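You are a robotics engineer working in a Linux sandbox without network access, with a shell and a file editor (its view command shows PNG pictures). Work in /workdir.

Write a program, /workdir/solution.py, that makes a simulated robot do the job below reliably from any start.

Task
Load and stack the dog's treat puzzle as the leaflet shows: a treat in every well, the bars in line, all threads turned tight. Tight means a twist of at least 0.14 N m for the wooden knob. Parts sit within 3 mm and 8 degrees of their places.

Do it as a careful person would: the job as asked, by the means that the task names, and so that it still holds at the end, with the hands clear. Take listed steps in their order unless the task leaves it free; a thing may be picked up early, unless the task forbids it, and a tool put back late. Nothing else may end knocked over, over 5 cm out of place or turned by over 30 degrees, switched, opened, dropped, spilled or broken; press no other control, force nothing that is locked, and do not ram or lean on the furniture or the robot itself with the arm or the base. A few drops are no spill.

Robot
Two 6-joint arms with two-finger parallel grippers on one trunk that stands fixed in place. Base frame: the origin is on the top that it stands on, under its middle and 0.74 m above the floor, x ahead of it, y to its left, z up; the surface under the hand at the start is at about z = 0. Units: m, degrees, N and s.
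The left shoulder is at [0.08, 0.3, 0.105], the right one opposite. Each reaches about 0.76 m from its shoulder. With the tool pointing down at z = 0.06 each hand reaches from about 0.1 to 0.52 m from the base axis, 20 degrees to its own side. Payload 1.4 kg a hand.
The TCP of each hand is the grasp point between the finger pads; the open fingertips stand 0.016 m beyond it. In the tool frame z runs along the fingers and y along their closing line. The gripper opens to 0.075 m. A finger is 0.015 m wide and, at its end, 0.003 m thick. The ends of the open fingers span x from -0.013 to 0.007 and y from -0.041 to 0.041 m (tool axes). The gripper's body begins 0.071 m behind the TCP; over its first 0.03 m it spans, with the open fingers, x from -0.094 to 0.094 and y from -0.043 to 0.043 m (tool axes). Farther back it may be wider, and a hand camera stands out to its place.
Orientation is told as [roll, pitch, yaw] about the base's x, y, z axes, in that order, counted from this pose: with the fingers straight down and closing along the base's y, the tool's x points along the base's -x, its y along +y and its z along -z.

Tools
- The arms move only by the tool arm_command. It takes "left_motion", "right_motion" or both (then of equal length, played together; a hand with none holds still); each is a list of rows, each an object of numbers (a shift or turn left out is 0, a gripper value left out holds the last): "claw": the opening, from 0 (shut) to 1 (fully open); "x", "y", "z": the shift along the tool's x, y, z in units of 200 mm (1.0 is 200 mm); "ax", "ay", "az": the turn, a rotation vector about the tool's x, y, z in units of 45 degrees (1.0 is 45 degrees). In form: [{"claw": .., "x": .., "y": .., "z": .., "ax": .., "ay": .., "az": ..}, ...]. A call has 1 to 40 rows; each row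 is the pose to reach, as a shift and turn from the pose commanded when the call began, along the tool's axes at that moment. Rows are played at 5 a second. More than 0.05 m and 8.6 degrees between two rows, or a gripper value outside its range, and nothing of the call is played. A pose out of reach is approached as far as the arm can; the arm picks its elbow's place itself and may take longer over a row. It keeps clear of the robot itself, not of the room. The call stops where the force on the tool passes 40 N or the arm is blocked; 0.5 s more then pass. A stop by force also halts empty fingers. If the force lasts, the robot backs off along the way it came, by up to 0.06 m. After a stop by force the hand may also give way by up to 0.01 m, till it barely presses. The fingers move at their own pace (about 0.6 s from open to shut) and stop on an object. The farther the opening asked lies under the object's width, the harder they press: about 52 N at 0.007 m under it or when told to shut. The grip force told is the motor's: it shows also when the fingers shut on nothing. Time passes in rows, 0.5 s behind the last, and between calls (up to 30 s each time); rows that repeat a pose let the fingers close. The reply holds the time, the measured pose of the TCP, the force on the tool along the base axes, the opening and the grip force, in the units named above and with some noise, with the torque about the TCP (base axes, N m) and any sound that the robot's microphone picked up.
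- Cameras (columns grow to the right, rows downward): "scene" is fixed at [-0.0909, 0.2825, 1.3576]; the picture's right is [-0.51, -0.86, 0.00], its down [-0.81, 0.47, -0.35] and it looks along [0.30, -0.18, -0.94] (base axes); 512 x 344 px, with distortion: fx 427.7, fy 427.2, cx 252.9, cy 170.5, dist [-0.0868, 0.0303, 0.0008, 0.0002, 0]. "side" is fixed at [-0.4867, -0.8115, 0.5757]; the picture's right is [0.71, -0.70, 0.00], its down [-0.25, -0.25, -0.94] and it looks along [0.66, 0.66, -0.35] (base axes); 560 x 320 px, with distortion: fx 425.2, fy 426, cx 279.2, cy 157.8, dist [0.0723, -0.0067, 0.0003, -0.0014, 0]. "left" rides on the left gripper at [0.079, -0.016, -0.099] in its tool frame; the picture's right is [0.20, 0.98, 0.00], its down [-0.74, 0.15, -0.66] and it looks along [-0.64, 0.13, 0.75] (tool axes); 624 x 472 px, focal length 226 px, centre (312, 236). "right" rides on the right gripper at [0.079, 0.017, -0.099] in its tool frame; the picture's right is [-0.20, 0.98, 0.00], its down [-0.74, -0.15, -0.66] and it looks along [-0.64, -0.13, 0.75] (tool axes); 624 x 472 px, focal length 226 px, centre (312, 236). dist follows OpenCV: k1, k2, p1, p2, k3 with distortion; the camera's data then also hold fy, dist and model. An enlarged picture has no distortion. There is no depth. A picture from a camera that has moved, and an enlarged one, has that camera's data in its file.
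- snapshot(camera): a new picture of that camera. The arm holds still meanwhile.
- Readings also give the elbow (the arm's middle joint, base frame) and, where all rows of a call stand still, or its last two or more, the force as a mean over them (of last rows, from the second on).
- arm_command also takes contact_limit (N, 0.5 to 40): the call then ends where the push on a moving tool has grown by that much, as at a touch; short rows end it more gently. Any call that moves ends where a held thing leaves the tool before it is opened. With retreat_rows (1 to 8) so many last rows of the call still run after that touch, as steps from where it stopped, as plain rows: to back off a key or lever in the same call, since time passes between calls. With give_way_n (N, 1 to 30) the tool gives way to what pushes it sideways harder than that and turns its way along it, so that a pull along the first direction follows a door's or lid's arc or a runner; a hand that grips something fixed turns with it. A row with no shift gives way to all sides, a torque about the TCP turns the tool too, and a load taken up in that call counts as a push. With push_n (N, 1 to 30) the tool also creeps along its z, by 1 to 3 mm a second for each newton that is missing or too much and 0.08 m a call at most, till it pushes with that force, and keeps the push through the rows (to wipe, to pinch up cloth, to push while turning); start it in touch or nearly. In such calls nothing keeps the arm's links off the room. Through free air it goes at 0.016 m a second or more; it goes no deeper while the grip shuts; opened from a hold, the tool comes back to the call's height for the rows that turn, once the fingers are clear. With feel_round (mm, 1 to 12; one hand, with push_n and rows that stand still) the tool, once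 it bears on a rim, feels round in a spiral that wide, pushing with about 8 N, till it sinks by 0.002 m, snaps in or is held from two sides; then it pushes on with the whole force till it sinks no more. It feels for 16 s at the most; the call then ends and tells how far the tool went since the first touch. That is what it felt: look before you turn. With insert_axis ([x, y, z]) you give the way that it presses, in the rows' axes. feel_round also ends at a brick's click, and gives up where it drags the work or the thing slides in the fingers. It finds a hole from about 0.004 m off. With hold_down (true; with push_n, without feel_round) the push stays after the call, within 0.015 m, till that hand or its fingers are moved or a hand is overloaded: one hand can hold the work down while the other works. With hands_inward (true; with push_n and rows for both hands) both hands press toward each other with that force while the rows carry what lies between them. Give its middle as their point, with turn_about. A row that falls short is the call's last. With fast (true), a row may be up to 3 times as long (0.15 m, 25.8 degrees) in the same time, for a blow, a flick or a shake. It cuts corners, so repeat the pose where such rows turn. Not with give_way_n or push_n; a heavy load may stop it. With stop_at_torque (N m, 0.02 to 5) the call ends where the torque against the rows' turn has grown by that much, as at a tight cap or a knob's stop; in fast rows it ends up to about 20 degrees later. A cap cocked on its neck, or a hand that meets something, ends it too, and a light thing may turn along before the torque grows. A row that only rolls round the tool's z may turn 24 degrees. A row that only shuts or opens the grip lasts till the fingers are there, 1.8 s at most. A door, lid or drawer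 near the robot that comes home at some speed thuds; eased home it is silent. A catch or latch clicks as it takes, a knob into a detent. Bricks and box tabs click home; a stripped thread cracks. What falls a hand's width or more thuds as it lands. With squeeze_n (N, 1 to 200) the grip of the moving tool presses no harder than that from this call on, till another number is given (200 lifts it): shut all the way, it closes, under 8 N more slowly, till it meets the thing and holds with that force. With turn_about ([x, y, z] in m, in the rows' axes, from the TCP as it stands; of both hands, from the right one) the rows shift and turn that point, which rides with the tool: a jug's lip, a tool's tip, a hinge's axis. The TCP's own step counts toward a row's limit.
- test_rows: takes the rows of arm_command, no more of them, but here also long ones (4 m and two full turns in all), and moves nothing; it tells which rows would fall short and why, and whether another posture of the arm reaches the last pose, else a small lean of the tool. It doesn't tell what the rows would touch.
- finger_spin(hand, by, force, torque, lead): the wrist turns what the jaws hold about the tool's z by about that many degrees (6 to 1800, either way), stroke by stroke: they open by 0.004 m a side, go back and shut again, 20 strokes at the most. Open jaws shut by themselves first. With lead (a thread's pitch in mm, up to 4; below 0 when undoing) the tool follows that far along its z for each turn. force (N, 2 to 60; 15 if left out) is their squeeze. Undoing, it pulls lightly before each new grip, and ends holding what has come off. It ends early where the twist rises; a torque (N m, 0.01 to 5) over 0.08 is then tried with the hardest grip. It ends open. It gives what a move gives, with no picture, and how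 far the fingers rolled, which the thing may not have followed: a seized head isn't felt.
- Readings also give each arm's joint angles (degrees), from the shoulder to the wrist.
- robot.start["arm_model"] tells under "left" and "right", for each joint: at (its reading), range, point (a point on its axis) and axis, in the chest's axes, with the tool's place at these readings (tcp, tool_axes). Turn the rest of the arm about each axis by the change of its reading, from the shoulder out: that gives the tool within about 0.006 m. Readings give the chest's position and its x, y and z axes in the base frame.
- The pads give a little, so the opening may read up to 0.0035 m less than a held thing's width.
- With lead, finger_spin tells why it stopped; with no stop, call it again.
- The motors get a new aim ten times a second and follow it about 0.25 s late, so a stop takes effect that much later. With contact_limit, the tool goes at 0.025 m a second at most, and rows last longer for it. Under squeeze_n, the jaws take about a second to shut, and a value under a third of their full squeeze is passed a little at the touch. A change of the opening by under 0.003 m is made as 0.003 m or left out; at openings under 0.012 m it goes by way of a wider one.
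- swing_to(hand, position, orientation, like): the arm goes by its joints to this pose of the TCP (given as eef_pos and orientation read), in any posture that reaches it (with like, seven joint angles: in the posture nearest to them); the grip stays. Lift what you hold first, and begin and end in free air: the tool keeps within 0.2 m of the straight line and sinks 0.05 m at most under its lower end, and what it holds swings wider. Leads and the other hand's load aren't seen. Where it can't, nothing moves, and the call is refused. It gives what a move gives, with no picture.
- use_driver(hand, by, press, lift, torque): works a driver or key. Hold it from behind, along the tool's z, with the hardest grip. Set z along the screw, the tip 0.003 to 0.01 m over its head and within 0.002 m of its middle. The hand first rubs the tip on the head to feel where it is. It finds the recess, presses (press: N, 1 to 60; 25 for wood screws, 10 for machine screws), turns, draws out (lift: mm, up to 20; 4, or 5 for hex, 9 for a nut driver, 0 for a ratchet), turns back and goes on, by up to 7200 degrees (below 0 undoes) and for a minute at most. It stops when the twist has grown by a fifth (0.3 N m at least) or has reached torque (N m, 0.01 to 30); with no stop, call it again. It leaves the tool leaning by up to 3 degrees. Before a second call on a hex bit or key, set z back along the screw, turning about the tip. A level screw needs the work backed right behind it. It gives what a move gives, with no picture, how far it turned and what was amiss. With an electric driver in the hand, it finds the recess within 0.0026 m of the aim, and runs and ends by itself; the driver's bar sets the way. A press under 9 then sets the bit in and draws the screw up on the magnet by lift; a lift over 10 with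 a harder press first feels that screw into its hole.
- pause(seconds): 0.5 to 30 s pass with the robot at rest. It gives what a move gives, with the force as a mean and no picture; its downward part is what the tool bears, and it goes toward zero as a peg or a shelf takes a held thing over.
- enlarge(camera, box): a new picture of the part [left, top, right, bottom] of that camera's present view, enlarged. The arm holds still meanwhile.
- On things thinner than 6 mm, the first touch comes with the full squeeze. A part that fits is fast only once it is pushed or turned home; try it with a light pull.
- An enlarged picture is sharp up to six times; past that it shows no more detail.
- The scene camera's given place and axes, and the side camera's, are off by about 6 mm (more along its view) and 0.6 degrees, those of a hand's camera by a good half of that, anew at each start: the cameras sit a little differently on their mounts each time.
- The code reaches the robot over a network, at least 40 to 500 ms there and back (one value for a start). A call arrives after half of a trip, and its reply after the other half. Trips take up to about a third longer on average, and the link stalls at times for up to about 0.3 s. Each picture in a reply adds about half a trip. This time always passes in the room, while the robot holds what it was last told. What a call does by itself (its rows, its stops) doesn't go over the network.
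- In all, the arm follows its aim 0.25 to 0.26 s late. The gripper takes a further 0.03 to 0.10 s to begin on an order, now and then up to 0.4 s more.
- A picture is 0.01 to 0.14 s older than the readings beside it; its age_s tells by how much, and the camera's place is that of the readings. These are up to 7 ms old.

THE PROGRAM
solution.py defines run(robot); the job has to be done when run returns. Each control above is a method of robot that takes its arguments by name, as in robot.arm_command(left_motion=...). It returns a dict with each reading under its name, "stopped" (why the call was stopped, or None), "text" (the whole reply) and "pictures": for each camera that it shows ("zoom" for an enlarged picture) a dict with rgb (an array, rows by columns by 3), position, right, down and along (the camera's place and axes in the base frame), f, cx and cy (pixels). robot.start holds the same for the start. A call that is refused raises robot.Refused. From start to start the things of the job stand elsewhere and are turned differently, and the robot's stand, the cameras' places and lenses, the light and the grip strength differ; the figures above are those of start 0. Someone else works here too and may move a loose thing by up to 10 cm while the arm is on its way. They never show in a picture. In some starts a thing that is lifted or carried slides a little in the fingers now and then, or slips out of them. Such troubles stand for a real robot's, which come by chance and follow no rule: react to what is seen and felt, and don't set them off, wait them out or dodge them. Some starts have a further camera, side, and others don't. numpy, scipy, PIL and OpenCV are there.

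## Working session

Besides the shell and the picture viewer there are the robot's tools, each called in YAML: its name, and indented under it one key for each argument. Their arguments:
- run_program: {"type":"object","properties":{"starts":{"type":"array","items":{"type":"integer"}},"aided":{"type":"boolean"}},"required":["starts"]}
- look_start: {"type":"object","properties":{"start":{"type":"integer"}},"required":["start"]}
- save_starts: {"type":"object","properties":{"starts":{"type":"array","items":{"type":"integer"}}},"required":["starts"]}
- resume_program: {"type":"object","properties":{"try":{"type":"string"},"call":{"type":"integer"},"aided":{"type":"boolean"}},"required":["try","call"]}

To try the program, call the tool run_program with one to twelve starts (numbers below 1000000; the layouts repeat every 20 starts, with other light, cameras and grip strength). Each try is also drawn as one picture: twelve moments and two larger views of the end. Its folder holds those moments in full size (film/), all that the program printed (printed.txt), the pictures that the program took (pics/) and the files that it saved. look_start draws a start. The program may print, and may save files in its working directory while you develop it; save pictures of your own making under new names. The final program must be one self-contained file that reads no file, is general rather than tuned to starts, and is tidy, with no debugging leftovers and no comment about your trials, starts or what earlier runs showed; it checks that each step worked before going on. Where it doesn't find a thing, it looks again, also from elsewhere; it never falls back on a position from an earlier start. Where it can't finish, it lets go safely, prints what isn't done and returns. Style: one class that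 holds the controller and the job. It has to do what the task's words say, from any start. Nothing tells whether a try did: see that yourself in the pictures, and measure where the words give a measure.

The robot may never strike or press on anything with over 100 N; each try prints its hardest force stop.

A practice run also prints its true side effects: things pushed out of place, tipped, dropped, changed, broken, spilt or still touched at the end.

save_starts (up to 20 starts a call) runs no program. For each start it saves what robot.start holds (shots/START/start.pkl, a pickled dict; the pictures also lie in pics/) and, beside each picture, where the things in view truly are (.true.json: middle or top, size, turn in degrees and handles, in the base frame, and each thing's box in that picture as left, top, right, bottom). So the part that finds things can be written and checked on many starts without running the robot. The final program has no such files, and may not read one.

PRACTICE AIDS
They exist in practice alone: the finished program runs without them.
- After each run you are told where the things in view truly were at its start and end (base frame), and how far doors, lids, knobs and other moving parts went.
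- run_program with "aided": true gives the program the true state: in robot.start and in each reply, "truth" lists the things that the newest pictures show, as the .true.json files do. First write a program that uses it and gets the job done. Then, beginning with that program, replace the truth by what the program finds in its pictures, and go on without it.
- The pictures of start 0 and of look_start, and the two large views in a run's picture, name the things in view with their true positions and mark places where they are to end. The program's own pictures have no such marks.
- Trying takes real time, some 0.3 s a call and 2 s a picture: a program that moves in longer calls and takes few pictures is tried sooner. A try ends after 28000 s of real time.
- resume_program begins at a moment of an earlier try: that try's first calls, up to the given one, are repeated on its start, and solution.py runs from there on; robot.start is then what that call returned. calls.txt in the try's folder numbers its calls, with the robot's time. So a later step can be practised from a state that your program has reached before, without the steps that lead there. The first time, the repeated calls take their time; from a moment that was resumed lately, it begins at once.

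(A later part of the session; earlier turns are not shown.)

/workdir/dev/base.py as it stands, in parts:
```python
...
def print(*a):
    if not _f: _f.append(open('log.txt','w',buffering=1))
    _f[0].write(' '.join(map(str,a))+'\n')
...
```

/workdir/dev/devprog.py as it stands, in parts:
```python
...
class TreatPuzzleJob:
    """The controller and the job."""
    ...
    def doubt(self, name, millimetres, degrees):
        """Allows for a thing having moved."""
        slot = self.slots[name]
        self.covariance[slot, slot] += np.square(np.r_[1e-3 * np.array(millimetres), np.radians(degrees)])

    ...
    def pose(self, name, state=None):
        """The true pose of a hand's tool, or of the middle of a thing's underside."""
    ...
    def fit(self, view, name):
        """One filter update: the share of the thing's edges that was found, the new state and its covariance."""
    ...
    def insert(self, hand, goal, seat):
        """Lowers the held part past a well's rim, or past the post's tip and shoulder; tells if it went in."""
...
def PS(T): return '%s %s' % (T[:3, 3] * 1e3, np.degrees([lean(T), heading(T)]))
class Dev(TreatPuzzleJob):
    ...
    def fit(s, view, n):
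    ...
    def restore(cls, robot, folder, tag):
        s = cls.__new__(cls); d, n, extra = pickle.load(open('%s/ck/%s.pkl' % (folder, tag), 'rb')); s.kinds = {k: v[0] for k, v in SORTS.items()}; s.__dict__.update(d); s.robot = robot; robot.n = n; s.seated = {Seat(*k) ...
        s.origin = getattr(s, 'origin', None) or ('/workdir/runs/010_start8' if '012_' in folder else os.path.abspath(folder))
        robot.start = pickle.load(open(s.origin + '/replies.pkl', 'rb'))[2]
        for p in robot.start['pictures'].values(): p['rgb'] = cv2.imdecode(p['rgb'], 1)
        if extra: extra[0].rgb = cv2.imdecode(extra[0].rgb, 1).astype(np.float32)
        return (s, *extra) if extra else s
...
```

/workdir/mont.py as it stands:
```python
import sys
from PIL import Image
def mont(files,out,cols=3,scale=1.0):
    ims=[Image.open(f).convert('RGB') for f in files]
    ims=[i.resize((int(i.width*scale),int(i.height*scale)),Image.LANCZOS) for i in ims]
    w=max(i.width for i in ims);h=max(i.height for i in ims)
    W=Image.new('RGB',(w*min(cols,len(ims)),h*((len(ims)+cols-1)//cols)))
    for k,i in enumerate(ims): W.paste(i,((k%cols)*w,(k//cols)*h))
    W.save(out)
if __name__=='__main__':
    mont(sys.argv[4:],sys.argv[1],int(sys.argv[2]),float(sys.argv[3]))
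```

```bash
cd /workdir && cat build.sh; ls dev; cat dev/r.py; sed -n 756,766p solution.py; cat A L
```

```text
#!/bin/bash
# build.sh final | dev [experiment.py]
cd /workdir
cat src/*.py > dev/prog.py
cat dev/prog.py dev/harness.py > dev/devprog.py
if [ "$1" = final ]; then cp dev/prog.py solution.py; else cat dev/devprog.py $2 > solution.py; fi
python3 -c "import ast;ast.parse(open('solution.py').read())"
a2.py
a3.py
a4.py
a5.py
acc.py
base.py
c1.py
cal.pkl
cands0.pkl
cands1.pkl
cr.py
d1.py
d2.py
d3.py
d4.py
d5.py
d6.py
devprog.py
drag.py
e1.py
e2.py
e3.py
e4.py
e5.py
e6.py
e7.py
ed.py
exp.py
final_027.py
final_031.py
final_036.py
fr.py
harness.py
kin.py
m1.py
m10.py
m11.py
m2.py
m3.py
m4.py
m5.py
m6.py
m7.py
m8.py
m9.py
meas.py
oldprog.py
p1.py
prog.py
q1.py
r.py
src_025
src_027
src_031
src_036
src_v1
t1.py
t2.py
t3.py
t4.py
t5.py
t6.py

def run(robot):
    j = Dev.restore(Tap(robot), '/workdir/runs/034_start115', 's1')
    seat = SEATS[1]
    name = [n for n in j.present(j.seated.values()) if n.startswith(seat.part)][0]
    hand = j.pick(name, seat)[0].hand
    goal = j.seat_pose(seat) @ frame([0.010, 0.003, 0.035]) @ j.easiest_side(hand, j.seat_pose(seat), 0.03)
    j.travel(hand, j.joints_for(hand, j.carrying(hand, goal)))
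    j.set_grip(hand, 0.045); j.set_grip(hand, 0)
    try: j.run()
    except Exception: print('EXC', traceback.format_exc()[-400:])
    j.robot.snapshot(camera='scene')
        gaps, found = self.nearest_edges(view, *self.project_edges(view, name, edges, state)[:2], 8 * noise)
        found &= np.abs(gaps) < (6 if "tray" in name else 2.3) * noise
        # A bar's long sides still match when it has slid along itself, so the edges across it count half.
        ways = edges[:, 1, :2] ** 2 + 0.01
        return np.mean(found @ ways / ways.sum(axis=0)), state, (covariance + covariance.T) / 2

    def measure(self, view, name, least_share=0.52):
        """Updates the belief from a picture if enough of the thing's edges are found in it."""
        share, state, covariance = self.fit(view, name)
        recognised = share > (0.7 if name in BARS else least_share)
        if recognised:
#!/bin/bash
# A run from to : log lines between calls
d=/workdir/runs/${1/_/_start}
awk -v a=$2 -v b=$3 '{ if ($1=="mv"||$1=="see"||$1=="grip"||$1=="!!") n=$2; if (n>=a && n<=b) print }' $d/log.txt | sed 's/  */ /g; s/\[ /[/g' | cut -c1-${W:-135}
#!/bin/bash
# L folder pattern [from] [to]
d=/workdir/runs/${1/_/_start}; [ -d $d ] || d=$(ls -d /workdir/runs/$1* | head -1)
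grep -E "${2:-.}" $d/log.txt | sed 's/  */ /g; s/\[ /[/g' | cut -c1-${W:-150} | sed -n "${3:-1},${4:-70}p"
```

```bash
cd /workdir && cat dev/harness.py; cat dev/ed.py; ls runs | tr '\n' ' '
```

```text
# ======== development harness ========
import pickle, time, os, traceback, copy
np.set_printoptions(suppress=True, linewidth=220, precision=1)
class Tap:
    def __init__(s, robot):
        s.r = robot; s.start = robot.start; s.Refused = robot.Refused; s.n = 0; s.truth = robot.start.get('truth')
        s.f = open('replies.pkl', 'wb'); s.dump('start', {}, robot.start)
    def dump(s, name, kw, r):
        r = dict(r); r['pictures'] = {c: dict(p, rgb=cv2.imencode('.png', p['rgb'])[1]) for c, p in r.get('pictures', {}).items()}
        pickle.dump((name, kw, r), s.f); s.f.flush()
    def __getattr__(s, name):
        def call(**kw):
            s.n += 1
            r = getattr(s.r, name)(**kw); s.dump(name, kw, r)
            if r.get('pictures') and r.get('truth'): s.truth = r['truth']
            extra = {k: v for k, v in r.items() if not k.startswith(('left_', 'right_', 'chest', 'time_s', 'text', 'pictures', 'truth', 'taken', 'stops so far')) and 'joints allow' not in k and v and name != 'enlarge'}
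            if extra: LOG('   !!', s.n, name, extra)
            return r
        return call
_log = []; _ims = {}
def LOG(*a):
    if not _log: _log.append(open('log.txt', 'w', buffering=1))
    _log[0].write(' '.join(map(str, a)) + '\n')
def PS(T): return '%s %s' % (T[:3, 3] * 1e3, np.degrees([lean(T), heading(T)]))
class Dev(TreatPuzzleJob):
    save_fits = True
    def follow(s, hand, path, opening=None, touching=False, **o):
        ok = super().follow(hand, path, opening, touching, **o)
        G, T = s.tool_at(hand, path[-1]), s.pose(hand)
        LOG('  mv', s.robot.n, hand[0], len(path), 'T' if touching else '', G[:3, 3] * 1e3, 'err', (T - G)[:3, 3] * 1e3, np.degrees(rotvec_of(T @ inverse(G))), 'F', s.reply[hand + '_force'], 'op', s.opening(hand))
        return ok
    def set_grip(s, hand, opening, **o):
        super().set_grip(hand, opening, **o); LOG('  grip', s.robot.n, hand[0], round(opening, 4), '->', s.opening(hand), s.reply[hand + '_grip_force'])
    def view(s, camera, points, margin):
        v = super().view(camera, points, margin); v.n = s.robot.n; return v
    def truth_of(s, n):
        P = s.pose(n); c = [t for t in s.robot.truth or [] if all(w in t['name'].split() for w in n.split() if not w.isdigit())]
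        if not c or s.things[n].parent in HANDS and 0: return ''
        t = min(c, key=lambda t: np.linalg.norm(t['centre'] - P[:3, 3])); mid = apply(P, np.array([0, 0, t['size'][2] / 2]))[0]
        return 'vs truth %s yaw %.1f tilt %s' % ((mid - t['centre']) * 1e3, wrap(np.degrees(heading(P)) - t['yaw'], 180), t['tilt'])
    def fit(s, view, n):
        if s.save_fits: s.checkpoint('f%03d' % s.robot.n, (view, n))
        share, state, cov = super().fit(view, n)
        old = s.state; C = view.camera
        if _ims.get('v') is not view: _ims['v'] = view; _ims['im'] = (255 * (np.clip(view.rgb[..., ::-1], 0, 255) / 255) ** .8).astype(np.uint8).copy()
        im = _ims['im']
        A = inverse(s.camera_pose(C)) @ s.pose(n); s.state = state; B = inverse(s.camera_pose(C)) @ s.pose(n)
        E = s.visible_edges(view, n)
        LOG('  see', s.robot.n, C[0], n, len(E), 'q=%.2f' % share, PS(s.pose(n)), 'moved', s.camera_pose(C)[:3, :3] @ (B - A)[:3, 3] * 1e3, '' if n in HANDS else s.truth_of(n))
        for u in s.pixels(view, apply(B, E[:, 0])): cv2.circle(im, tuple(int(v) for v in u * 16), 10, (255, 255, 0) if share > .5 else (255, 0, 255), -1, cv2.LINE_AA, 4)
        s.state = old
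        cv2.putText(im, str(s.robot.n), (5, 25), 0, .9, (255, 255, 255), 2)
        os.makedirs('fits', exist_ok=True); cv2.imwrite('fits/%03d.jpg' % s.robot.n, im)
        return share, state, cov
    def find_leaflet(s, v):
        super().find_leaflet(v); LOG('  leaflet foot %.3f' % s.leaflet_foot, [(t['centre'], t['yaw']) for t in s.robot.truth or [] if t['name'] == 'leaflet'])
    def fill(s, seat):
        s.checkpoint('s%d' % SEATS.index(seat)); super().fill(seat)
    def choose_hold(s, name, *a):
        t = time.time(); r = super().choose_hold(name, *a); LOG('  plan', name, '%.2f' % r[0], *['%s ease %.2f turn %d/%g tilt %d op %.3f' % (h.hand, h.ease, h.key[2].turn, h.key[2].shift, h.key[3], h.opening) for h in r[1:] if h], '%.1fs' % (time.time() - t)); return r
    def enter(s, name, g):
        r = super().enter(name, g); LOG('  enter', name, g.kind, g.view.camera, '%.2f' % g.score, r and PS(s.pose(name)) + s.truth_of(name)); return r
    def true_up(s, hand, name, seat):
        super().true_up(hand, name, seat); LOG('= seated', name, np.array(s.misfit(name, s.seat_pose(seat))) * [1e3, 1e3, 1], '@', s.robot.n)
    def observe(s, slopes, misses, noise):
        if len(slopes) == 1: b = s.pose('knob'); super().observe(slopes, misses, noise); LOG('= touch %.1f' % (misses[0] * 1e3), (s.pose('knob') - b)[:3, 3] * 1e3)
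        else: super().observe(slopes, misses, noise)
    def sink(s, hand, goal, tries=1):
        n = s.robot.n; r = super().sink(hand, goal, tries)
        if s.robot.n - n > 1 or not r or tries > 5: LOG('= sink', s.held_by(hand), r, s.robot.n - n, 'calls', np.array(s.misfit(s.held_by(hand), goal))[:2] * 1e3, '@', s.robot.n)
        return r
    def tighten(s, *a):
        r = super().tighten(*a); LOG('= twist %.2f' % r, 'tilt %.0f' % (180 - np.degrees(lean(a[1]))), a[0]); return r
    def finish(s):
        s.checkpoint('screw'); super().finish(); LOG('= knob', np.array(s.misfit('knob', s.seat_pose(SEATS[-1])))[:2] * 1e3)
    def work(s):
        s.checkpoint('w')
        try: super().work()
        except Exception as e: LOG('= TROUBLE', e, '@', s.robot.n, [f.name for f in traceback.extract_tb(e.__traceback__) if f.name != 'f'][3:]); raise
    def checkpoint(s, tag, extra=None):
        os.makedirs('ck', exist_ok=True); f = 'ck/%s.pkl' % tag
        while os.path.exists(f): f = f[:-4] + 'b.pkl'
        if extra: v = copy.copy(extra[0]); v.logs = None; v.rgb = cv2.imencode('.png', np.clip(np.rint(v.rgb), 0, 255).astype(np.uint8))[1]; extra = (v, extra[1])
        else: LOG('== checkpoint', tag, 'call', s.robot.n)
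        d = {k: v for k, v in s.__dict__.items() if k != 'robot'}; d['seated'] = {tuple(k): v for k, v in s.seated.items()}; d['attempts'] = Counter(); d['reply'] = {k: v for k, v in s.reply.items() if k != 'pictures'}
        pickle.dump((d, s.robot.n, extra), open(f, 'wb'))
    @classmethod
    def restore(cls, robot, folder, tag):
        s = cls.__new__(cls); d, n, extra = pickle.load(open('%s/ck/%s.pkl' % (folder, tag), 'rb')); s.kinds = {k: v[0] for k, v in SORTS.items()}; s.__dict__.update(d); s.robot = robot; robot.n = n; s.seated = {Seat(*k): v for k, v in s.seated.items()}
        s.origin = getattr(s, 'origin', None) or ('/workdir/runs/010_start8' if '012_' in folder else os.path.abspath(folder))
        robot.start = pickle.load(open(s.origin + '/replies.pkl', 'rb'))[2]
        for p in robot.start['pictures'].values(): p['rgb'] = cv2.imdecode(p['rgb'], 1)
        if extra: extra[0].rgb = cv2.imdecode(extra[0].rgb, 1).astype(np.float32)
        return (s, *extra) if extra else s
def _traced(name):
    def f(s, *a, **k):
        LOG('>', name, *[x for x in a if isinstance(x, (str, int))], '@', s.robot.n, 't', s.reply['time_s'])
        return getattr(TreatPuzzleJob, name)(s, *a, **k)
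    return f
for _n in ('survey', 'pick', 'place', 'take', 'straighten', 'inspect', 'put_down', 'let_go', 'calibrate', 'free_spot', 'approach', 'set_upright'):
    if hasattr(TreatPuzzleJob, _n): setattr(Dev, _n, _traced(_n))
def run(robot):
    j = Dev(Tap(robot))
    try: j.run()
    except Exception: LOG(traceback.format_exc()); print('EXC', traceback.format_exc()[-300:])
    j.checkpoint('end')
    if robot.start.get('truth'): j.robot.snapshot(camera='scene')
def sub(f,a,b,n=1):
    import glob
    f=glob.glob('/workdir/src/%s*'%f)[0] if '/' not in f else f
    s=open(f).read(); assert a in s,(f,a); open(f,'w').write(s.replace(a,b) if n==0 else s.replace(a,b,n))
002_start13 003_start14 004_start18 005_start18 005_start19 005_start38 006_start18 007_start8 008_start8 009_start8 010_start8 011_start8 012_start8 013_start8 014_start8 015_start8 016_start8 017_start8 018_start0 018_start1 018_start10 018_start12 018_start19 018_start28 018_start6 018_start9 019_start0 019_start13 019_start14 019_start5 020_start13 021_start13 022_start13 023_start11 023_start14 023_start15 023_start2 023_start3 023_start4 023_start5 023_start7 024_start16 024_start17 024_start21 024_start26 024_start29 024_start30 024_start32 024_start39 024_start48 024_start58 025_start16 025_start17 025_start30 025_start39 025_start60 025_start66 025_start73 025_start84 026_start17 027_start101 027_start102 027_start103 027_start105 027_start107 027_start108 027_start109 027_start111 027_start112 027_start114 027_start115 027_start118 028_start103 029_start103 030_start102 030_start103 030_start107 030_start114 030_start115 030_start118 031_start120 031_start124 031_start126 031_start130 031_start133 031_start136 031_start137 031_start139 031_start143 031_start147 031_start154 031_start155 032_start133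 033_start107 033_start115 033_start118 033_start133 033_start30 033_start39 034_start107 034_start115 034_start126 034_start130 034_start133 034_start60 035_start115 036_start201 036_start202 036_start205 036_start206 036_start208 036_start209 036_start210 036_start211 036_start212 036_start213 036_start215 036_start218 
```

```bash
cd /workdir && ./build.sh dev && echo ok
```

```text
ok
```

run_program:
  starts: [205,208,213,212]
  aided: true

```text
start 205: the program ran to its end; ended at 824 s after 314 calls; force stops 0; side effects: none; picture: runs/037_start205/film.png
truly, at the start (base frame, m): treat puzzle base middle [0.324, 0.09, 0.049], turned -24.0 degrees; beige dog treat middle [0.382, -0.107, 0.011], turned 12.0 degrees; beige dog treat middle [0.236, -0.233, 0.011], turned 155.0 degrees; blue treat bar middle [0.33, 0.38, 0.015], turned -90.0 degrees; brown dog treat middle [0.327, -0.242, 0.011], turned -159.0 degrees; brown dog treat middle [0.302, -0.167, 0.011], turned 81.0 degrees; yellow treat bar middle [0.415, 0.38, 0.015], turned -90.0 degrees; green dog treat middle [0.319, -0.076, 0.011], turned -164.0 degrees; green dog treat middle [0.259, -0.145, 0.011], turned -7.0 degrees; red cover bar middle [0.245, 0.38, 0.011], turned -90.0 degrees; wooden knob middle [0.398, -0.166, 0.02], turned 85.0 degrees; puzzle parts tray middle [0.33, 0.38, 0.007], turned -90.0 degrees; dog treat tray middle [0.316, -0.159, 0.007], turned -95.0 degrees; leaflet middle [0.58, 0.09, 0.133], turned -90.0 degrees
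truly, at the end (base frame, m): treat puzzle base middle [0.324, 0.09, 0.049], turned -24.0 degrees; beige dog treat middle [0.263, 0.118, 0.018], turned -25.0 degrees; beige dog treat middle [0.387, 0.062, 0.018], turned 157.0 degrees; blue treat bar middle [0.324, 0.09, 0.039], turned 155.0 degrees; brown dog treat middle [0.263, 0.117, 0.04], turned 155.0 degrees; brown dog treat middle [0.386, 0.061, 0.04], turned -24.0 degrees; yellow treat bar middle [0.324, 0.09, 0.061], turned 156.0 degrees; green dog treat middle [0.261, 0.119, 0.062], turned -24.0 degrees; green dog treat middle [0.385, 0.064, 0.062], turned -24.0 degrees; red cover bar middle [0.324, 0.091, 0.079], turned 156.0 degrees; wooden knob middle [0.324, 0.09, 0.103], turned 139.0 degrees; puzzle parts tray middle [0.33, 0.38, 0.007], turned -90.0 degrees
The puzzle is loaded, in line and tight.

start 208: the program ran to its end; ended at 874 s after 306 calls; force stops 0; side effects: none; picture: runs/037_start208/film.png
truly, at the start (base frame, m): treat puzzle base middle [0.227, 0.084, 0.049], turned -1.0 degrees; beige dog treat middle [0.343, -0.171, 0.011], turned -122.0 degrees; beige dog treat middle [0.305, -0.343, 0.007], turned 146.0 degrees; blue treat bar middle [0.28, 0.33, 0.015], turned -90.0 degrees; brown dog treat middle [0.3, -0.241, 0.011], turned 88.0 degrees; brown dog treat middle [0.245, -0.248, 0.011], turned 16.0 degrees; yellow treat bar middle [0.365, 0.33, 0.015], turned -90.0 degrees; green dog treat middle [0.248, -0.179, 0.011], turned -95.0 degrees; green dog treat middle [0.194, -0.245, 0.011], turned -60.0 degrees; red cover bar middle [0.195, 0.33, 0.011], turned -90.0 degrees; wooden knob middle [0.352, -0.225, 0.02], turned 90.0 degrees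; puzzle parts tray middle [0.28, 0.33, 0.007], turned -90.0 degrees; dog treat tray middle [0.27, -0.225, 0.007], turned -90.0 degrees; leaflet middle [0.541, 0.034, 0.133], turned -90.0 degrees
truly, at the end (base frame, m): treat puzzle base middle [0.226, 0.084, 0.049], turned -1.0 degrees; beige dog treat middle [0.16, 0.085, 0.018], turned 180.0 degrees; beige dog treat middle [0.294, 0.083, 0.018], turned 179.0 degrees; blue treat bar middle [0.226, 0.084, 0.039], turned 179.0 degrees; brown dog treat middle [0.294, 0.084, 0.04], turned 1.0 degrees; brown dog treat middle [0.157, 0.085, 0.04], turned 0.0 degrees; yellow treat bar middle [0.226, 0.084, 0.061], turned 179.0 degrees; green dog treat middle [0.292, 0.083, 0.062], turned 179.0 degrees; green dog treat middle [0.158, 0.086, 0.062], turned -1.0 degrees; red cover bar middle [0.226, 0.084, 0.079], turned 179.0 degrees; wooden knob middle [0.226, 0.084, 0.103], turned 140.0 degrees; puzzle parts tray middle [0.28, 0.33, 0.007], turned -90.0 degrees; dog treat tray middle [0.27, -0.225, 0.007], turned -90.0 degrees
The puzzle is loaded, in line and tight.

start 213: the program ran to its end; ended at 857 s after 331 calls; force stops 0; side effects: none; picture: runs/037_start213/film.png
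truly, at the start (base frame, m): treat puzzle base middle [0.403, -0.006, 0.049], turned -106.0 degrees; beige dog treat middle [0.41, -0.205, 0.011], turned -64.0 degrees; beige dog treat middle [0.296, -0.321, 0.011], turned -95.0 degrees; blue treat bar middle [0.38, 0.28, 0.015], turned -90.0 degrees; brown dog treat middle [0.275, -0.228, 0.011], turned 126.0 degrees; brown dog treat middle [0.348, -0.325, 0.011], turned -86.0 degrees; yellow treat bar middle [0.465, 0.28, 0.015], turned -90.0 degrees; green dog treat middle [0.348, -0.229, 0.011], turned -95.0 degrees; green dog treat middle [0.424, -0.351, 0.011], turned 14.0 degrees; red cover bar middle [0.295, 0.28, 0.011], turned -90.0 degrees; wooden knob middle [0.452, -0.275, 0.02], turned 90.0 degrees; puzzle parts tray middle [0.38, 0.28, 0.007], turned -90.0 degrees; dog treat tray middle [0.37, -0.275, 0.007], turned -90.0 degrees; leaflet middle [0.623, -0.086, 0.133], turned -91.0 degrees
truly, at the end (base frame, m): treat puzzle base middle [0.403, -0.006, 0.049], turned -106.0 degrees; beige dog treat middle [0.423, 0.06, 0.018], turned 74.0 degrees; beige dog treat middle [0.384, -0.07, 0.018], turned -108.0 degrees; blue treat bar middle [0.403, -0.005, 0.039], turned -106.0 degrees; brown dog treat middle [0.422, 0.059, 0.04], turned -106.0 degrees; brown dog treat middle [0.387, -0.07, 0.04], turned 74.0 degrees; yellow treat bar middle [0.404, -0.006, 0.061], turned -106.0 degrees; green dog treat middle [0.386, -0.071, 0.062], turned -106.0 degrees; green dog treat middle [0.423, 0.06, 0.062], turned 74.0 degrees; red cover bar middle [0.404, -0.005, 0.079], turned -106.0 degrees; wooden knob middle [0.403, -0.006, 0.103], turned 134.0 degrees; dog treat tray middle [0.37, -0.275, 0.007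], turned -90.0 degrees
Setback: the beige treat 2 isn't where it should be
The puzzle is loaded, in line and tight.

start 212: the program ran to its end; ended at 570 s after 237 calls; force stops 0; side effects: none; picture: runs/037_start212/film.png
truly, at the start (base frame, m): treat puzzle base middle [0.299, -0.03, 0.049], turned 29.0 degrees; beige dog treat middle [0.406, -0.252, 0.011], turned -71.0 degrees; beige dog treat middle [0.305, -0.373, 0.011], turned -4.0 degrees; blue treat bar middle [0.38, 0.23, 0.015], turned -90.0 degrees; brown dog treat middle [0.318, -0.321, 0.011], turned 31.0 degrees; brown dog treat middle [0.297, -0.264, 0.011], turned -168.0 degrees; yellow treat bar middle [0.465, 0.23, 0.015], turned -90.0 degrees; green dog treat middle [0.337, -0.441, 0.007], turned 33.0 degrees; green dog treat middle [0.391, -0.38, 0.011], turned -178.0 degrees; red cover bar middle [0.295, 0.23, 0.011], turned -90.0 degrees; wooden knob middle [0.464, -0.3, 0.02], turned 96.0 degrees; dog treat tray middle [0.382, -0.309, 0.007], turned -84.0 degrees; puzzle parts tray middle [0.38, 0.23, 0.007], turned -90.0 degrees; perch tray middle [0.3, 0.37, -0.188], turned -90.0 degrees; leaflet middle [0.639, -0.051, 0.133], turned -91.0 degrees
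truly, at the end (base frame, m): treat puzzle base middle [0.299, -0.03, 0.049], turned 29.0 degrees; beige dog treat middle [0.239, -0.063, 0.018], turned 30.0 degrees; beige dog treat middle [0.358, 0.003, 0.018], turned 29.0 degrees; blue treat bar middle [0.298, -0.029, 0.039], turned 29.0 degrees; brown dog treat middle [0.239, -0.062, 0.04], turned 29.0 degrees; brown dog treat middle [0.357, 0.003, 0.04], turned -151.0 degrees; yellow treat bar middle [0.298, -0.03, 0.061], turned 29.0 degrees; green dog treat middle [0.358, 0.004, 0.062], turned 30.0 degrees; green dog treat middle [0.239, -0.062, 0.062], turned -151.0 degrees; red cover bar middle [0.306, 0.191, 0.016], turned -102.0 degrees; wooden knob middle [0.464, -0.3, 0.02], turned 96.0 degrees; perch tray middle [0.3, 0.37, -0.188], turned -90.0 degrees
Setback: the left arm didn't finish its move (stopped in row 6 (left hand): the held thing left the tool; the commanded pose is now the measured one)
Setback: the red bar isn't where it should be
Setback: the red bar isn't where it should be
Setback: the red bar isn't where it should be
Setback: the red bar isn't where it should be
Setback: the red bar isn't where it should be
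Not done: placing a red bar, placing a knob, tightening the knob.
```

```bash
cd /workdir && grep -n "TROUBLE" runs/037_start212/log.txt | cut -c1-200; n=$(grep -n "TROUBLE" runs/037_start212/log.txt | head -1 | cut -d: -f1); sed -n "$((n-14)),$((n+50))p" runs/037_start212/log.txt | sed 's/  */ /g; s/\[ /[/g' | cut -c1-190
```

```text
322:= TROUBLE the left arm didn't finish its move (stopped in row 6 (left hand): the held thing left the tool; the commanded pose is now the measured one) @ 184 ['fill', 'bring', 'place', 'travel']
344:= TROUBLE the red bar isn't where it should be @ 195 ['fill', 'bring', 'pick', 'approach', 'lose']
365:= TROUBLE the red bar isn't where it should be @ 205 ['fill', 'bring', 'pick', 'approach', 'lose']
386:= TROUBLE the red bar isn't where it should be @ 215 ['fill', 'bring', 'pick', 'approach', 'lose']
407:= TROUBLE the red bar isn't where it should be @ 225 ['fill', 'bring', 'pick', 'approach', 'lose']
428:= TROUBLE the red bar isn't where it should be @ 235 ['fill', 'bring', 'pick', 'approach', 'lose']
 plan red bar 1.05 left ease 0.96 turn 0/0 tilt 0 op 0.072 0.0s
> approach red bar @ 176 t 407.9
 mv 177 r 28 [32.4 -538.1 163.9] err [0.5 0.2 -0.1] [0.4 -0. -0.3] F [0.7, -2.6, 1.4] op 0.0749
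 mv 178 l 33 [294.7 229.1 58.9] err [-1.3 -0.2 -1.9] [-0.3 0.7 0.1] F [1.6, -0.1, 0.5] op 0.0745
 see 179 l red bar 99 q=1.00 [296.7 232.4 3.9] [0. 90.1] moved [2.2 0.3 -0.2] vs truth [1.7 2.4 -0.1] yaw 0.1 tilt 0
 see 179 l parts tray 40 q=0.56 [376.5 222.9 -0.1] [0. 0.] moved [0.1 0. 0. ] vs truth [-3.5 -7.1 -0.1] yaw -90.0 tilt 0
> take red bar @ 179 t 423.2
 mv 180 l 3 [296.7 229.4 48.9] err [-0.7 0.3 0.3] [0. 0.1 -0. ] F [-1.4, -0.9, 2.0] op 0.0745
 mv 181 l 6 [296.7 229.4 23.9] err [0.5 -0.1 0.5] [-0.1 -0.2 0.1] F [-1.3, -0.2, 2.2] op 0.0745
 grip 182 l 0 -> 0.0554 60.2
 mv 183 l 5 [296.6 229.5 48.6] err [-0.2 -0.1 -1. ] [-0.1 -0.2 -0.1] F [-1.0, 0.8, -3.1] op 0.0554
> place left @ 183 t 431.9
 !! 184 arm_command {'stopped': 'stopped in row 6 (left hand): the held thing left the tool; the commanded pose is now the measured one', 'stopped in row 6 (left hand)': 'the held thing left
 mv 184 l 13 [268.7 21.5 129.4] err [40.1 118.9 -40.8] [-0.2 0.1 34.4] F [0.2, -0.7, -0.3] op 0.0
= TROUBLE the left arm didn't finish its move (stopped in row 6 (left hand): the held thing left the tool; the commanded pose is now the measured one) @ 184 ['fill', 'bring', 'place', 'trave
== checkpoint w call 184
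> let_go @ 184 t 434.3
 grip 185 l 0.01 -> 0.0101 0.1
> survey @ 185 t 436.1
 mv 186 l 38 [59.3 502.9 161.2] err [1.2 3. 2.2] [0.7 0.4 -0.4] F [0.7, 2.0, 1.5] op 0.0101
 see 187 s treat tray 146 q=0.99 [382.6 -307.6 -0.2] [0. 5.9] moved [0.5 -0.1 -0.2] 
 see 188 s parts tray 174 q=0.96 [377. 222.9 -0.1] [0. 0.] moved [0.5 0. 0. ] 
 see 189 s base 223 q=0.86 [298.8 -28.3 -0.1] [0.1 28.9] moved [-1. -0.3 0.2] vs truth [-0.2 1.6 0.4] yaw -0.1 tilt 0
 enter red bar cover scene 1.21 [305.2 193.7 4. ] [0. 78.]vs truth [-0.8 2.7 -5. ] yaw 0.0 tilt 3
 see 191 s red bar 138 q=0.77 [306.5 193.2 4. ] [0. 78.4] moved [1.3 -0.5 -0. ] vs truth [0.5 2.2 -5. ] yaw 0.4 tilt 3
 leaflet foot 0.544 []
== checkpoint s8 call 191
 plan red bar 1.06 left ease 0.96 turn 0/0 tilt 10 op 0.072 0.0s
> pick red bar @ 191 t 444.8
 plan red bar 1.06 left ease 0.96 turn 0/0 tilt 10 op 0.072 0.0s
> approach red bar @ 191 t 444.8
 mv 192 l 35 [306.5 193. 59.3] err [-2.6 0.5 -1.7] [0.2 0.7 0.1] F [1.1, 0.7, 0.9] op 0.0725
 see 193 l red bar 99 q=0.51 [306.2 190.3 4.2] [0. 77.7] moved [0.1 -3.2 0.7] vs truth [0.2 -0.7 -4.8] yaw -0.3 tilt 3
 see 193 l parts tray 52 q=0.56 [377. 223. -0.1] [0. 0.] moved [0.2 0.1 -0. ] vs truth [-3. -7. -0.1] yaw -90.0 tilt 0
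 mv 194 l 16 [282.7 220.8 139.7] err [-0.2 0.3 -0.5] [0. 0.4 -0.1] F [-2.3, 0.8, -0.9] op 0.0725
 see 195 l red bar 144 q=0.60 [306.7 193.8 4.1] [0. 79.] moved [0.5 0.6 0.3] vs truth [0.7 2.8 -4.9] yaw 1.0 tilt 3
= TROUBLE the red bar isn't where it should be @ 195 ['fill', 'bring', 'pick', 'approach', 'lose']
== checkpoint w call 195
> let_go @ 195 t 463.6
> survey @ 195 t 463.6
 mv 196 l 22 [59.2 503. 161.2] err [-0.9 3.8 3.3] [1. 0.6 -0.2] F [0.5, 2.4, 1.0] op 0.0725
 see 197 s treat tray 146 q=0.99 [382.5 -307.5 -0.2] [0. 5.9] moved [0.1 -0. -0.2] 
 see 198 s parts tray 174 q=0.96 [377. 222.8 -0.1] [0. 0.] moved [-0. -0. 0.] 
 see 199 s base 223 q=0.82 [298.7 -28.4 -0.1] [0.1 28.9] moved [-0. -0.1 0.1] vs truth [-0.3 1.6 0.4] yaw -0.1 tilt 0
 enter red bar cover scene 1.21 [305.2 193.7 4. ] [0. 78.]vs truth [-0.8 2.7 -5. ] yaw 0.0 tilt 3
 see 201 s red bar 153 q=0.79 [306.4 193.2 4. ] [0. 78.4] moved [1.1 -0.5 0. ] vs truth [0.4 2.2 -5. ] yaw 0.4 tilt 3
 leaflet foot 0.544 []
== checkpoint s8 call 201
 plan red bar 0.96 left ease 0.87 turn 0/0 tilt 10 op 0.072 0.0s
> pick red bar @ 201 t 469.8
 plan red bar 0.96 left ease 0.87 turn 0/0 tilt 10 op 0.072 0.0s
> approach red bar @ 201 t 469.8
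 mv 202 l 35 [306.4 193. 59.3] err [-3.5 2.2 -3.5] [0.1 0.8 0.1] F [0.6, 0.5, 1.0] op 0.0725
 see 203 l red bar 100 q=0.52 [306.2 190.1 4.2] [0. 77.8] moved [0.2 -3.4 0.8] vs truth [0.2 -0.9 -4.8] yaw -0.2 tilt 3
 see 203 l parts tray 54 q=0.50 [377.1 222.9 -0.1] [0. 0.] moved [0. 0.1 -0. ] vs truth [-2.9 -7.1 -0.1] yaw -90.0 tilt 0
 mv 204 l 16 [282.6 220.7 139.7] err [-1.2 0.2 -0.4] [0.2 0.2 -0.4] F [-2.3, 0.1, -2.1] op 0.0725
 see 205 l red bar 143 q=0.67 [306.7 194. 4.1] [0. 79.] moved [0.6 0.9 0.3] vs truth [0.7 3. -4.9] yaw 1.0 tilt 3
= TROUBLE the red bar isn't where it should be @ 205 ['fill', 'bring', 'pick', 'approach', 'lose']
== checkpoint w call 205
> let_go @ 205 t 488.4
> survey @ 205 t 488.4
 mv 206 l 22 [59.3 503.1 161.2] err [-1. 3.2 3.6] [0.8 0.4 -0.2] F [0.5, 2.5, 1.1] op 0.0725
 see 207 s treat tray 146 q=0.99 [382.5 -307.5 -0.3] [0. 5.9] moved [0.1 -0.1 -0.1] 
 see 208 s parts tray 174 q=0.97 [377. 222.8 -0.1] [0. -0.] moved [-0. 0. 0.] 
 see 209 s base 223 q=0.83 [298.7 -28.4 -0.1] [0.1 28.9] moved [0. -0. 0.] vs truth [-0.3 1.6 0.4] yaw -0.1 tilt 0
```

```bash
cd /workdir && F=runs/037_start212/fits; python3 mont.py view/m.png 3 0.8 $F/191.jpg $F/193.jpg $F/195.jpg; grep -c "left the tool\|isn't in the fingers" runs/0{23,24,25,27,30,31,33,34,36,37}*/printed.txt | grep -v ":0"; for f in runs/0{23,24,25,30,33,34,37}*/log.txt; do awk -v f=$f '/> take/{p=$3" "$4} /TROUBLE.*(left the tool|in the fingers)/{print f, p, $0}' $f | sed 's/the commanded.*one)//; s/didn.t finish its move//' | cut -c1-170; done
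```

```text
runs/023_start3/printed.txt:1
runs/023_start4/printed.txt:1
runs/024_start21/printed.txt:1
runs/024_start26/printed.txt:1
runs/024_start30/printed.txt:2
runs/025_start16/printed.txt:1
runs/025_start39/printed.txt:1
runs/027_start103/printed.txt:1
runs/027_start107/printed.txt:1
runs/027_start115/printed.txt:2
runs/027_start118/printed.txt:1
runs/030_start114/printed.txt:2
runs/031_start126/printed.txt:1
runs/031_start130/printed.txt:2
runs/031_start133/printed.txt:2
runs/031_start155/printed.txt:1
runs/036_start205/printed.txt:1
runs/036_start206/printed.txt:1
runs/037_start212/printed.txt:1
runs/023_start3/log.txt brown treat = TROUBLE the right arm was stopped (stopped in row 6 (right hand): the held thing left the tool;  @ 83 ['fill', 'pick', 'move']
runs/023_start4/log.txt beige treat = TROUBLE the right arm was stopped on its way (stopped in row 8 (right hand): the held thing left the tool;  @ 40 ['fill', 'place', '
runs/024_start17/log.txt knob @ = TROUBLE the knob has shifted in the fingers @ 243 ['fill', 'bring', 'place', 'sight_in']
runs/024_start21/log.txt brown treat = TROUBLE the right arm was stopped (stopped in row 6 (right hand): the held thing left the tool;  @ 108 ['fill', 'bring', 'pick', 'm
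runs/024_start26/log.txt green treat = TROUBLE the left arm was stopped on its way (stopped in row 8 (left hand): the held thing left the tool;  @ 183 ['fill', 'bring', '
runs/024_start30/log.txt red bar = TROUBLE the left arm was stopped (stopped in row 6 (left hand): the held thing left the tool;  @ 273 ['fill', 'bring', 'pick', 'move']
runs/024_start30/log.txt red bar = TROUBLE the left arm was stopped on its way (stopped in row 8 (left hand): the held thing left the tool;  @ 300 ['fill', 'bring', 'plac
runs/025_start16/log.txt yellow bar = TROUBLE the left arm was stopped (stopped in row 6 (left hand): the held thing left the tool;  @ 147 ['fill', 'bring', 'pick', 'move
runs/025_start39/log.txt blue bar = TROUBLE the left arm was stopped on its way (stopped in row 5 (left hand): the held thing left the tool;  @ 76 ['fill', 'bring', 'plac
runs/030_start114/log.txt blue bar = TROUBLE the left arm was stopped on its way (stopped in row 5 (left hand): the held thing left the tool;  @ 100 ['fill', 'bring', 'pl
runs/030_start114/log.txt green treat = TROUBLE the right arm was stopped on its way (stopped in row 6 (right hand): the held thing left the tool;  @ 236 ['fill', 'bring'
runs/033_start115/log.txt beige treat = TROUBLE the left arm was stopped on its way (stopped in row 5 (left hand): the held thing left the tool;  @ 130
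runs/033_start115/log.txt beige treat = TROUBLE the beige treat 1 isn't in the fingers @ 260
runs/033_start115/log.txt beige treat = TROUBLE the beige treat 1 isn't in the fingers @ 296
runs/037_start212/log.txt red bar = TROUBLE the left arm  (stopped in row 6 (left hand): the held thing left the tool;  @ 184 ['fill', 'bring', 'place', 'travel']
```

View /workdir/view/m.png

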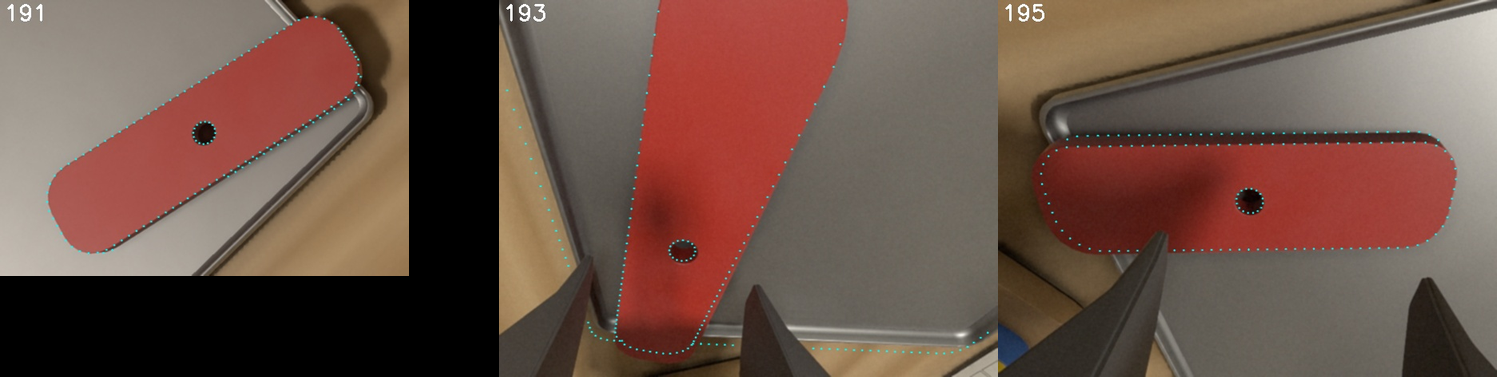

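```bash
cd /workdir && for f in runs/0{24,25,30,37}*/log.txt; do echo $f $(grep "see.*parts tray.*vs truth" $f | tail -1 | sed 's/  */ /g; s/\[ /[/g; s/moved \[[^]]*\]//' | cut -c1-150); done; F=runs/037_start212/fits; python3 mont.py view/m.png 2 1.4 $F/188.jpg $F/187.jpg
```

```text
runs/024_start16/log.txt see 109 s parts tray 174 q=0.84 [276.9 329.7 -0. ] [0. 0.4] vs truth [-3.1 -0.3 -0. ] yaw -89.6 tilt 0
runs/024_start17/log.txt see 284 s parts tray 174 q=0.99 [324.1 282. 0. ] [0. 0.2] vs truth [-5.9 2. 0. ] yaw -89.8 tilt 0
runs/024_start21/log.txt see 138 l parts tray 55 q=0.93 [376.8 279.9 -0. ] [0. -0.3] vs truth [-3.2 -0.1 -0. ] yaw 89.7 tilt 0
runs/024_start26/log.txt see 218 l parts tray 54 q=1.00 [383.3 330.5 -0.2] [0.1 -0.1] vs truth [3.3 0.5 -0.2] yaw 89.9 tilt 0
runs/024_start29/log.txt see 257 l parts tray 53 q=0.68 [276.6 377.9 -0.1] [0. 0.2] vs truth [-3.4 -2.1 -0.1] yaw -89.8 tilt 0
runs/024_start30/log.txt see 309 l parts tray 36 q=0.59 [326.9 378.7 0. ] [0. 0.1] vs truth [-3.1 -1.3 0. ] yaw -89.9 tilt 0
runs/024_start32/log.txt see 152 l parts tray 56 q=0.85 [378.6 230.3 0. ] [0. 0.1] vs truth [-1.4 0.3 0. ] yaw -89.9 tilt 0
runs/024_start39/log.txt see 309 l parts tray 48 q=0.84 [382.6 281.1 -0.3] [0.1 -0.2] vs truth [2.6 1.1 -0.3] yaw 89.8 tilt 0
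runs/024_start48/log.txt see 160 l parts tray 54 q=0.96 [277.3 326.2 -0.1] [0. -0.2] vs truth [-2.7 -3.8 -0.1] yaw 89.8 tilt 0
runs/024_start58/log.txt see 294 l parts tray 55 q=0.93 [380. 330. -0.2] [0. 0.] vs truth [0. -0. -0.2] yaw -90.0 tilt 0
runs/025_start16/log.txt see 169 l parts tray 54 q=0.99 [276.3 330.6 -0.2] [0. 0.2] vs truth [-3.7 0.6 -0.2] yaw -89.8 tilt 0
runs/025_start17/log.txt see 130 l parts tray 57 q=1.00 [325.3 280.8 0. ] [0. 0.1] vs truth [-4.7 0.8 0. ] yaw -89.9 tilt 0
runs/025_start30/log.txt see 339 l parts tray 54 q=0.78 [326.4 378.7 -0. ] [0. 0.] vs truth [-3.6 -1.3 -0. ] yaw -90.0 tilt 0
runs/025_start39/log.txt see 218 l parts tray 48 q=0.44 [379. 278. -0.2] [0.1 -0.2] vs truth [-1. -2. -0.2] yaw 89.8 tilt 0
runs/025_start60/log.txt see 304 l parts tray 57 q=0.86 [380.2 379.3 -0.2] [0. -0.2] vs truth [0.2 -0.7 -0.2] yaw 89.8 tilt 0
runs/025_start66/log.txt see 139 l parts tray 58 q=0.90 [377.4 324.5 -0.1] [0. -0.5] vs truth [-2.7 -5.5 -0.1] yaw 89.5 tilt 0
runs/025_start73/log.txt see 137 l parts tray 53 q=1.00 [378.3 277.4 0.1] [0. -0.5] vs truth [-1.7 -2.6 0.1] yaw 89.5 tilt 0
runs/025_start84/log.txt see 139 l parts tray 54 q=1.00 [327. 329.9 -0. ] [0. 0.3] vs truth [-3. -0.1 -0. ] yaw -89.7 tilt 0
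runs/030_start102/log.txt see 199 s parts tray 174 q=0.93 [328. 328.1 -0.1] [0. -0.1] vs truth [-2. -1.9 -0.1] yaw 89.9 tilt 0
runs/030_start103/log.txt see 142 l parts tray 53 q=1.00 [377.9 380.3 -0.1] [0. -0.4] vs truth [-2.1 0.3 -0.1] yaw 89.6 tilt 0
runs/030_start107/log.txt see 143 l parts tray 56 q=0.87 [329. 376.7 -0.1] [0. -0.2] vs truth [-1. -3.3 -0.1] yaw 89.8 tilt 0
runs/030_start114/log.txt see 240 s parts tray 164 q=0.98 [377.6 278.8 0. ] [0. -0.1] vs truth [-2.4 -1.2 0. ] yaw 89.9 tilt 0
runs/030_start115/log.txt see 153 l parts tray 55 q=0.93 [324.2 381. -0.1] [0. 0.1] vs truth [-5.8 1. -0.1] yaw -89.9 tilt 0
runs/030_start118/log.txt see 207 l parts tray 55 q=1.00 [378.8 332.4 -0.2] [0.1 -0.2] vs truth [-1.2 2.4 -0.2] yaw 89.8 tilt 0
runs/037_start205/log.txt see 137 l parts tray 55 q=0.87 [330.1 374.8 -0. ] [0. -0.4] vs truth [0.1 -5.2 -0. ] yaw 89.6 tilt 0
runs/037_start208/log.txt see 128 l parts tray 54 q=1.00 [278.2 327.2 -0.1] [0. -0.2] vs truth [-1.8 -2.8 -0.1] yaw 89.8 tilt 0
runs/037_start212/log.txt see 233 l parts tray 53 q=0.46 [377.1 222.8 -0.1] [0. -0.] vs truth [-2.9 -7.2 -0.1] yaw 90.0 tilt 0
runs/037_start213/log.txt see 172 l parts tray 49 q=1.00 [378.5 276.3 0. ] [0.1 -0.3] vs truth [-1.5 -3.7 0. ] yaw 89.7 tilt 0
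```

View /workdir/view/m.png

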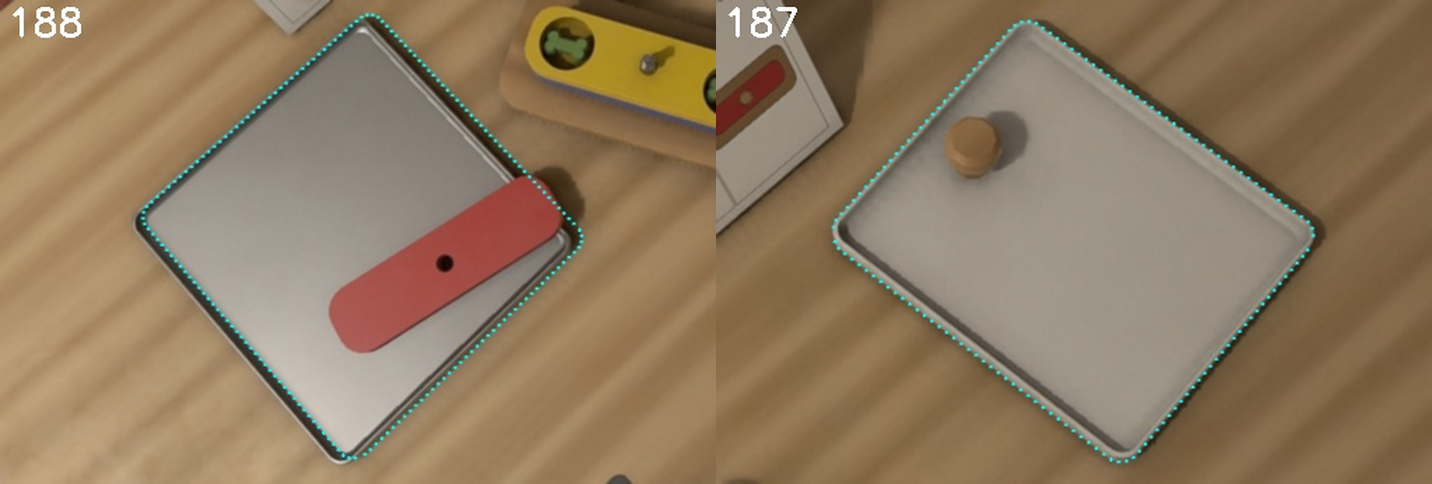

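```bash
cd /workdir && cat > dev/b1.py <<'E'
import sys,os; sys.path.insert(0,'/workdir/dev'); os.chdir('/tmp')
from devprog import *
import devprog
devprog.LOG=print
Dev.save_fits=False
for d in (([2,2,4],[5,3,2]),([3,3,8],[10,6,3]),([3,3,12],[15,8,3])):
  for tag in ('f193','f195','f205'):
    for seed in range(2):
        j,v,n=Dev.restore(SimpleNamespace(truth=None),'/workdir/runs/037_start212',tag)
        j.random=np.random.default_rng(seed)
        j.doubt(n,*d); q,st,c=TreatPuzzleJob.fit(j,v,n); j.state=st
        print(d,tag,n,'%.2f'%q,PS(j.pose(n)))
E
python3 dev/b1.py
```

```text
([2, 2, 4], [5, 3, 2]) f193 red bar 1.00 [307.3 192.    8.9] [ 3.2 77.9]
([2, 2, 4], [5, 3, 2]) f193 red bar 1.00 [307.3 191.9   8.9] [ 3.3 77.9]
([2, 2, 4], [5, 3, 2]) f195 red bar 0.92 [305.4 193.6   8.8] [ 2.7 78. ]
([2, 2, 4], [5, 3, 2]) f195 red bar 0.92 [305.4 193.6   8.7] [ 2.6 78. ]
([2, 2, 4], [5, 3, 2]) f205 red bar 0.92 [305.4 193.7   8.8] [ 2.6 78.1]
([2, 2, 4], [5, 3, 2]) f205 red bar 0.93 [305.4 193.7   8.8] [ 2.6 78. ]
([3, 3, 8], [10, 6, 3]) f193 red bar 1.00 [307.3 191.9   8.9] [ 3.3 77.9]
([3, 3, 8], [10, 6, 3]) f193 red bar 1.00 [307.3 191.9   8.9] [ 3.2 77.9]
([3, 3, 8], [10, 6, 3]) f195 red bar 0.92 [305.4 193.6   8.8] [ 2.7 78. ]
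([3, 3, 8], [10, 6, 3]) f195 red bar 0.91 [305.4 193.6   8.8] [ 2.8 78. ]
([3, 3, 8], [10, 6, 3]) f205 red bar 0.96 [305.4 193.8   8.9] [ 2.7 78. ]
([3, 3, 8], [10, 6, 3]) f205 red bar 0.94 [305.4 193.8   8.8] [ 2.7 78. ]
([3, 3, 12], [15, 8, 3]) f193 red bar 1.00 [307.3 191.9   8.9] [ 3.2 77.9]
([3, 3, 12], [15, 8, 3]) f193 red bar 1.00 [307.4 191.9   8.9] [ 3.3 77.9]
([3, 3, 12], [15, 8, 3]) f195 red bar 0.92 [305.4 193.6   8.8] [ 2.8 77.9]
([3, 3, 12], [15, 8, 3]) f195 red bar 0.93 [305.4 193.6   8.8] [ 2.7 78. ]
([3, 3, 12], [15, 8, 3]) f205 red bar 0.95 [305.4 193.7   8.9] [ 2.7 78. ]
([3, 3, 12], [15, 8, 3]) f205 red bar 0.95 [305.4 193.8   8.8] [ 2.7 78. ]
```

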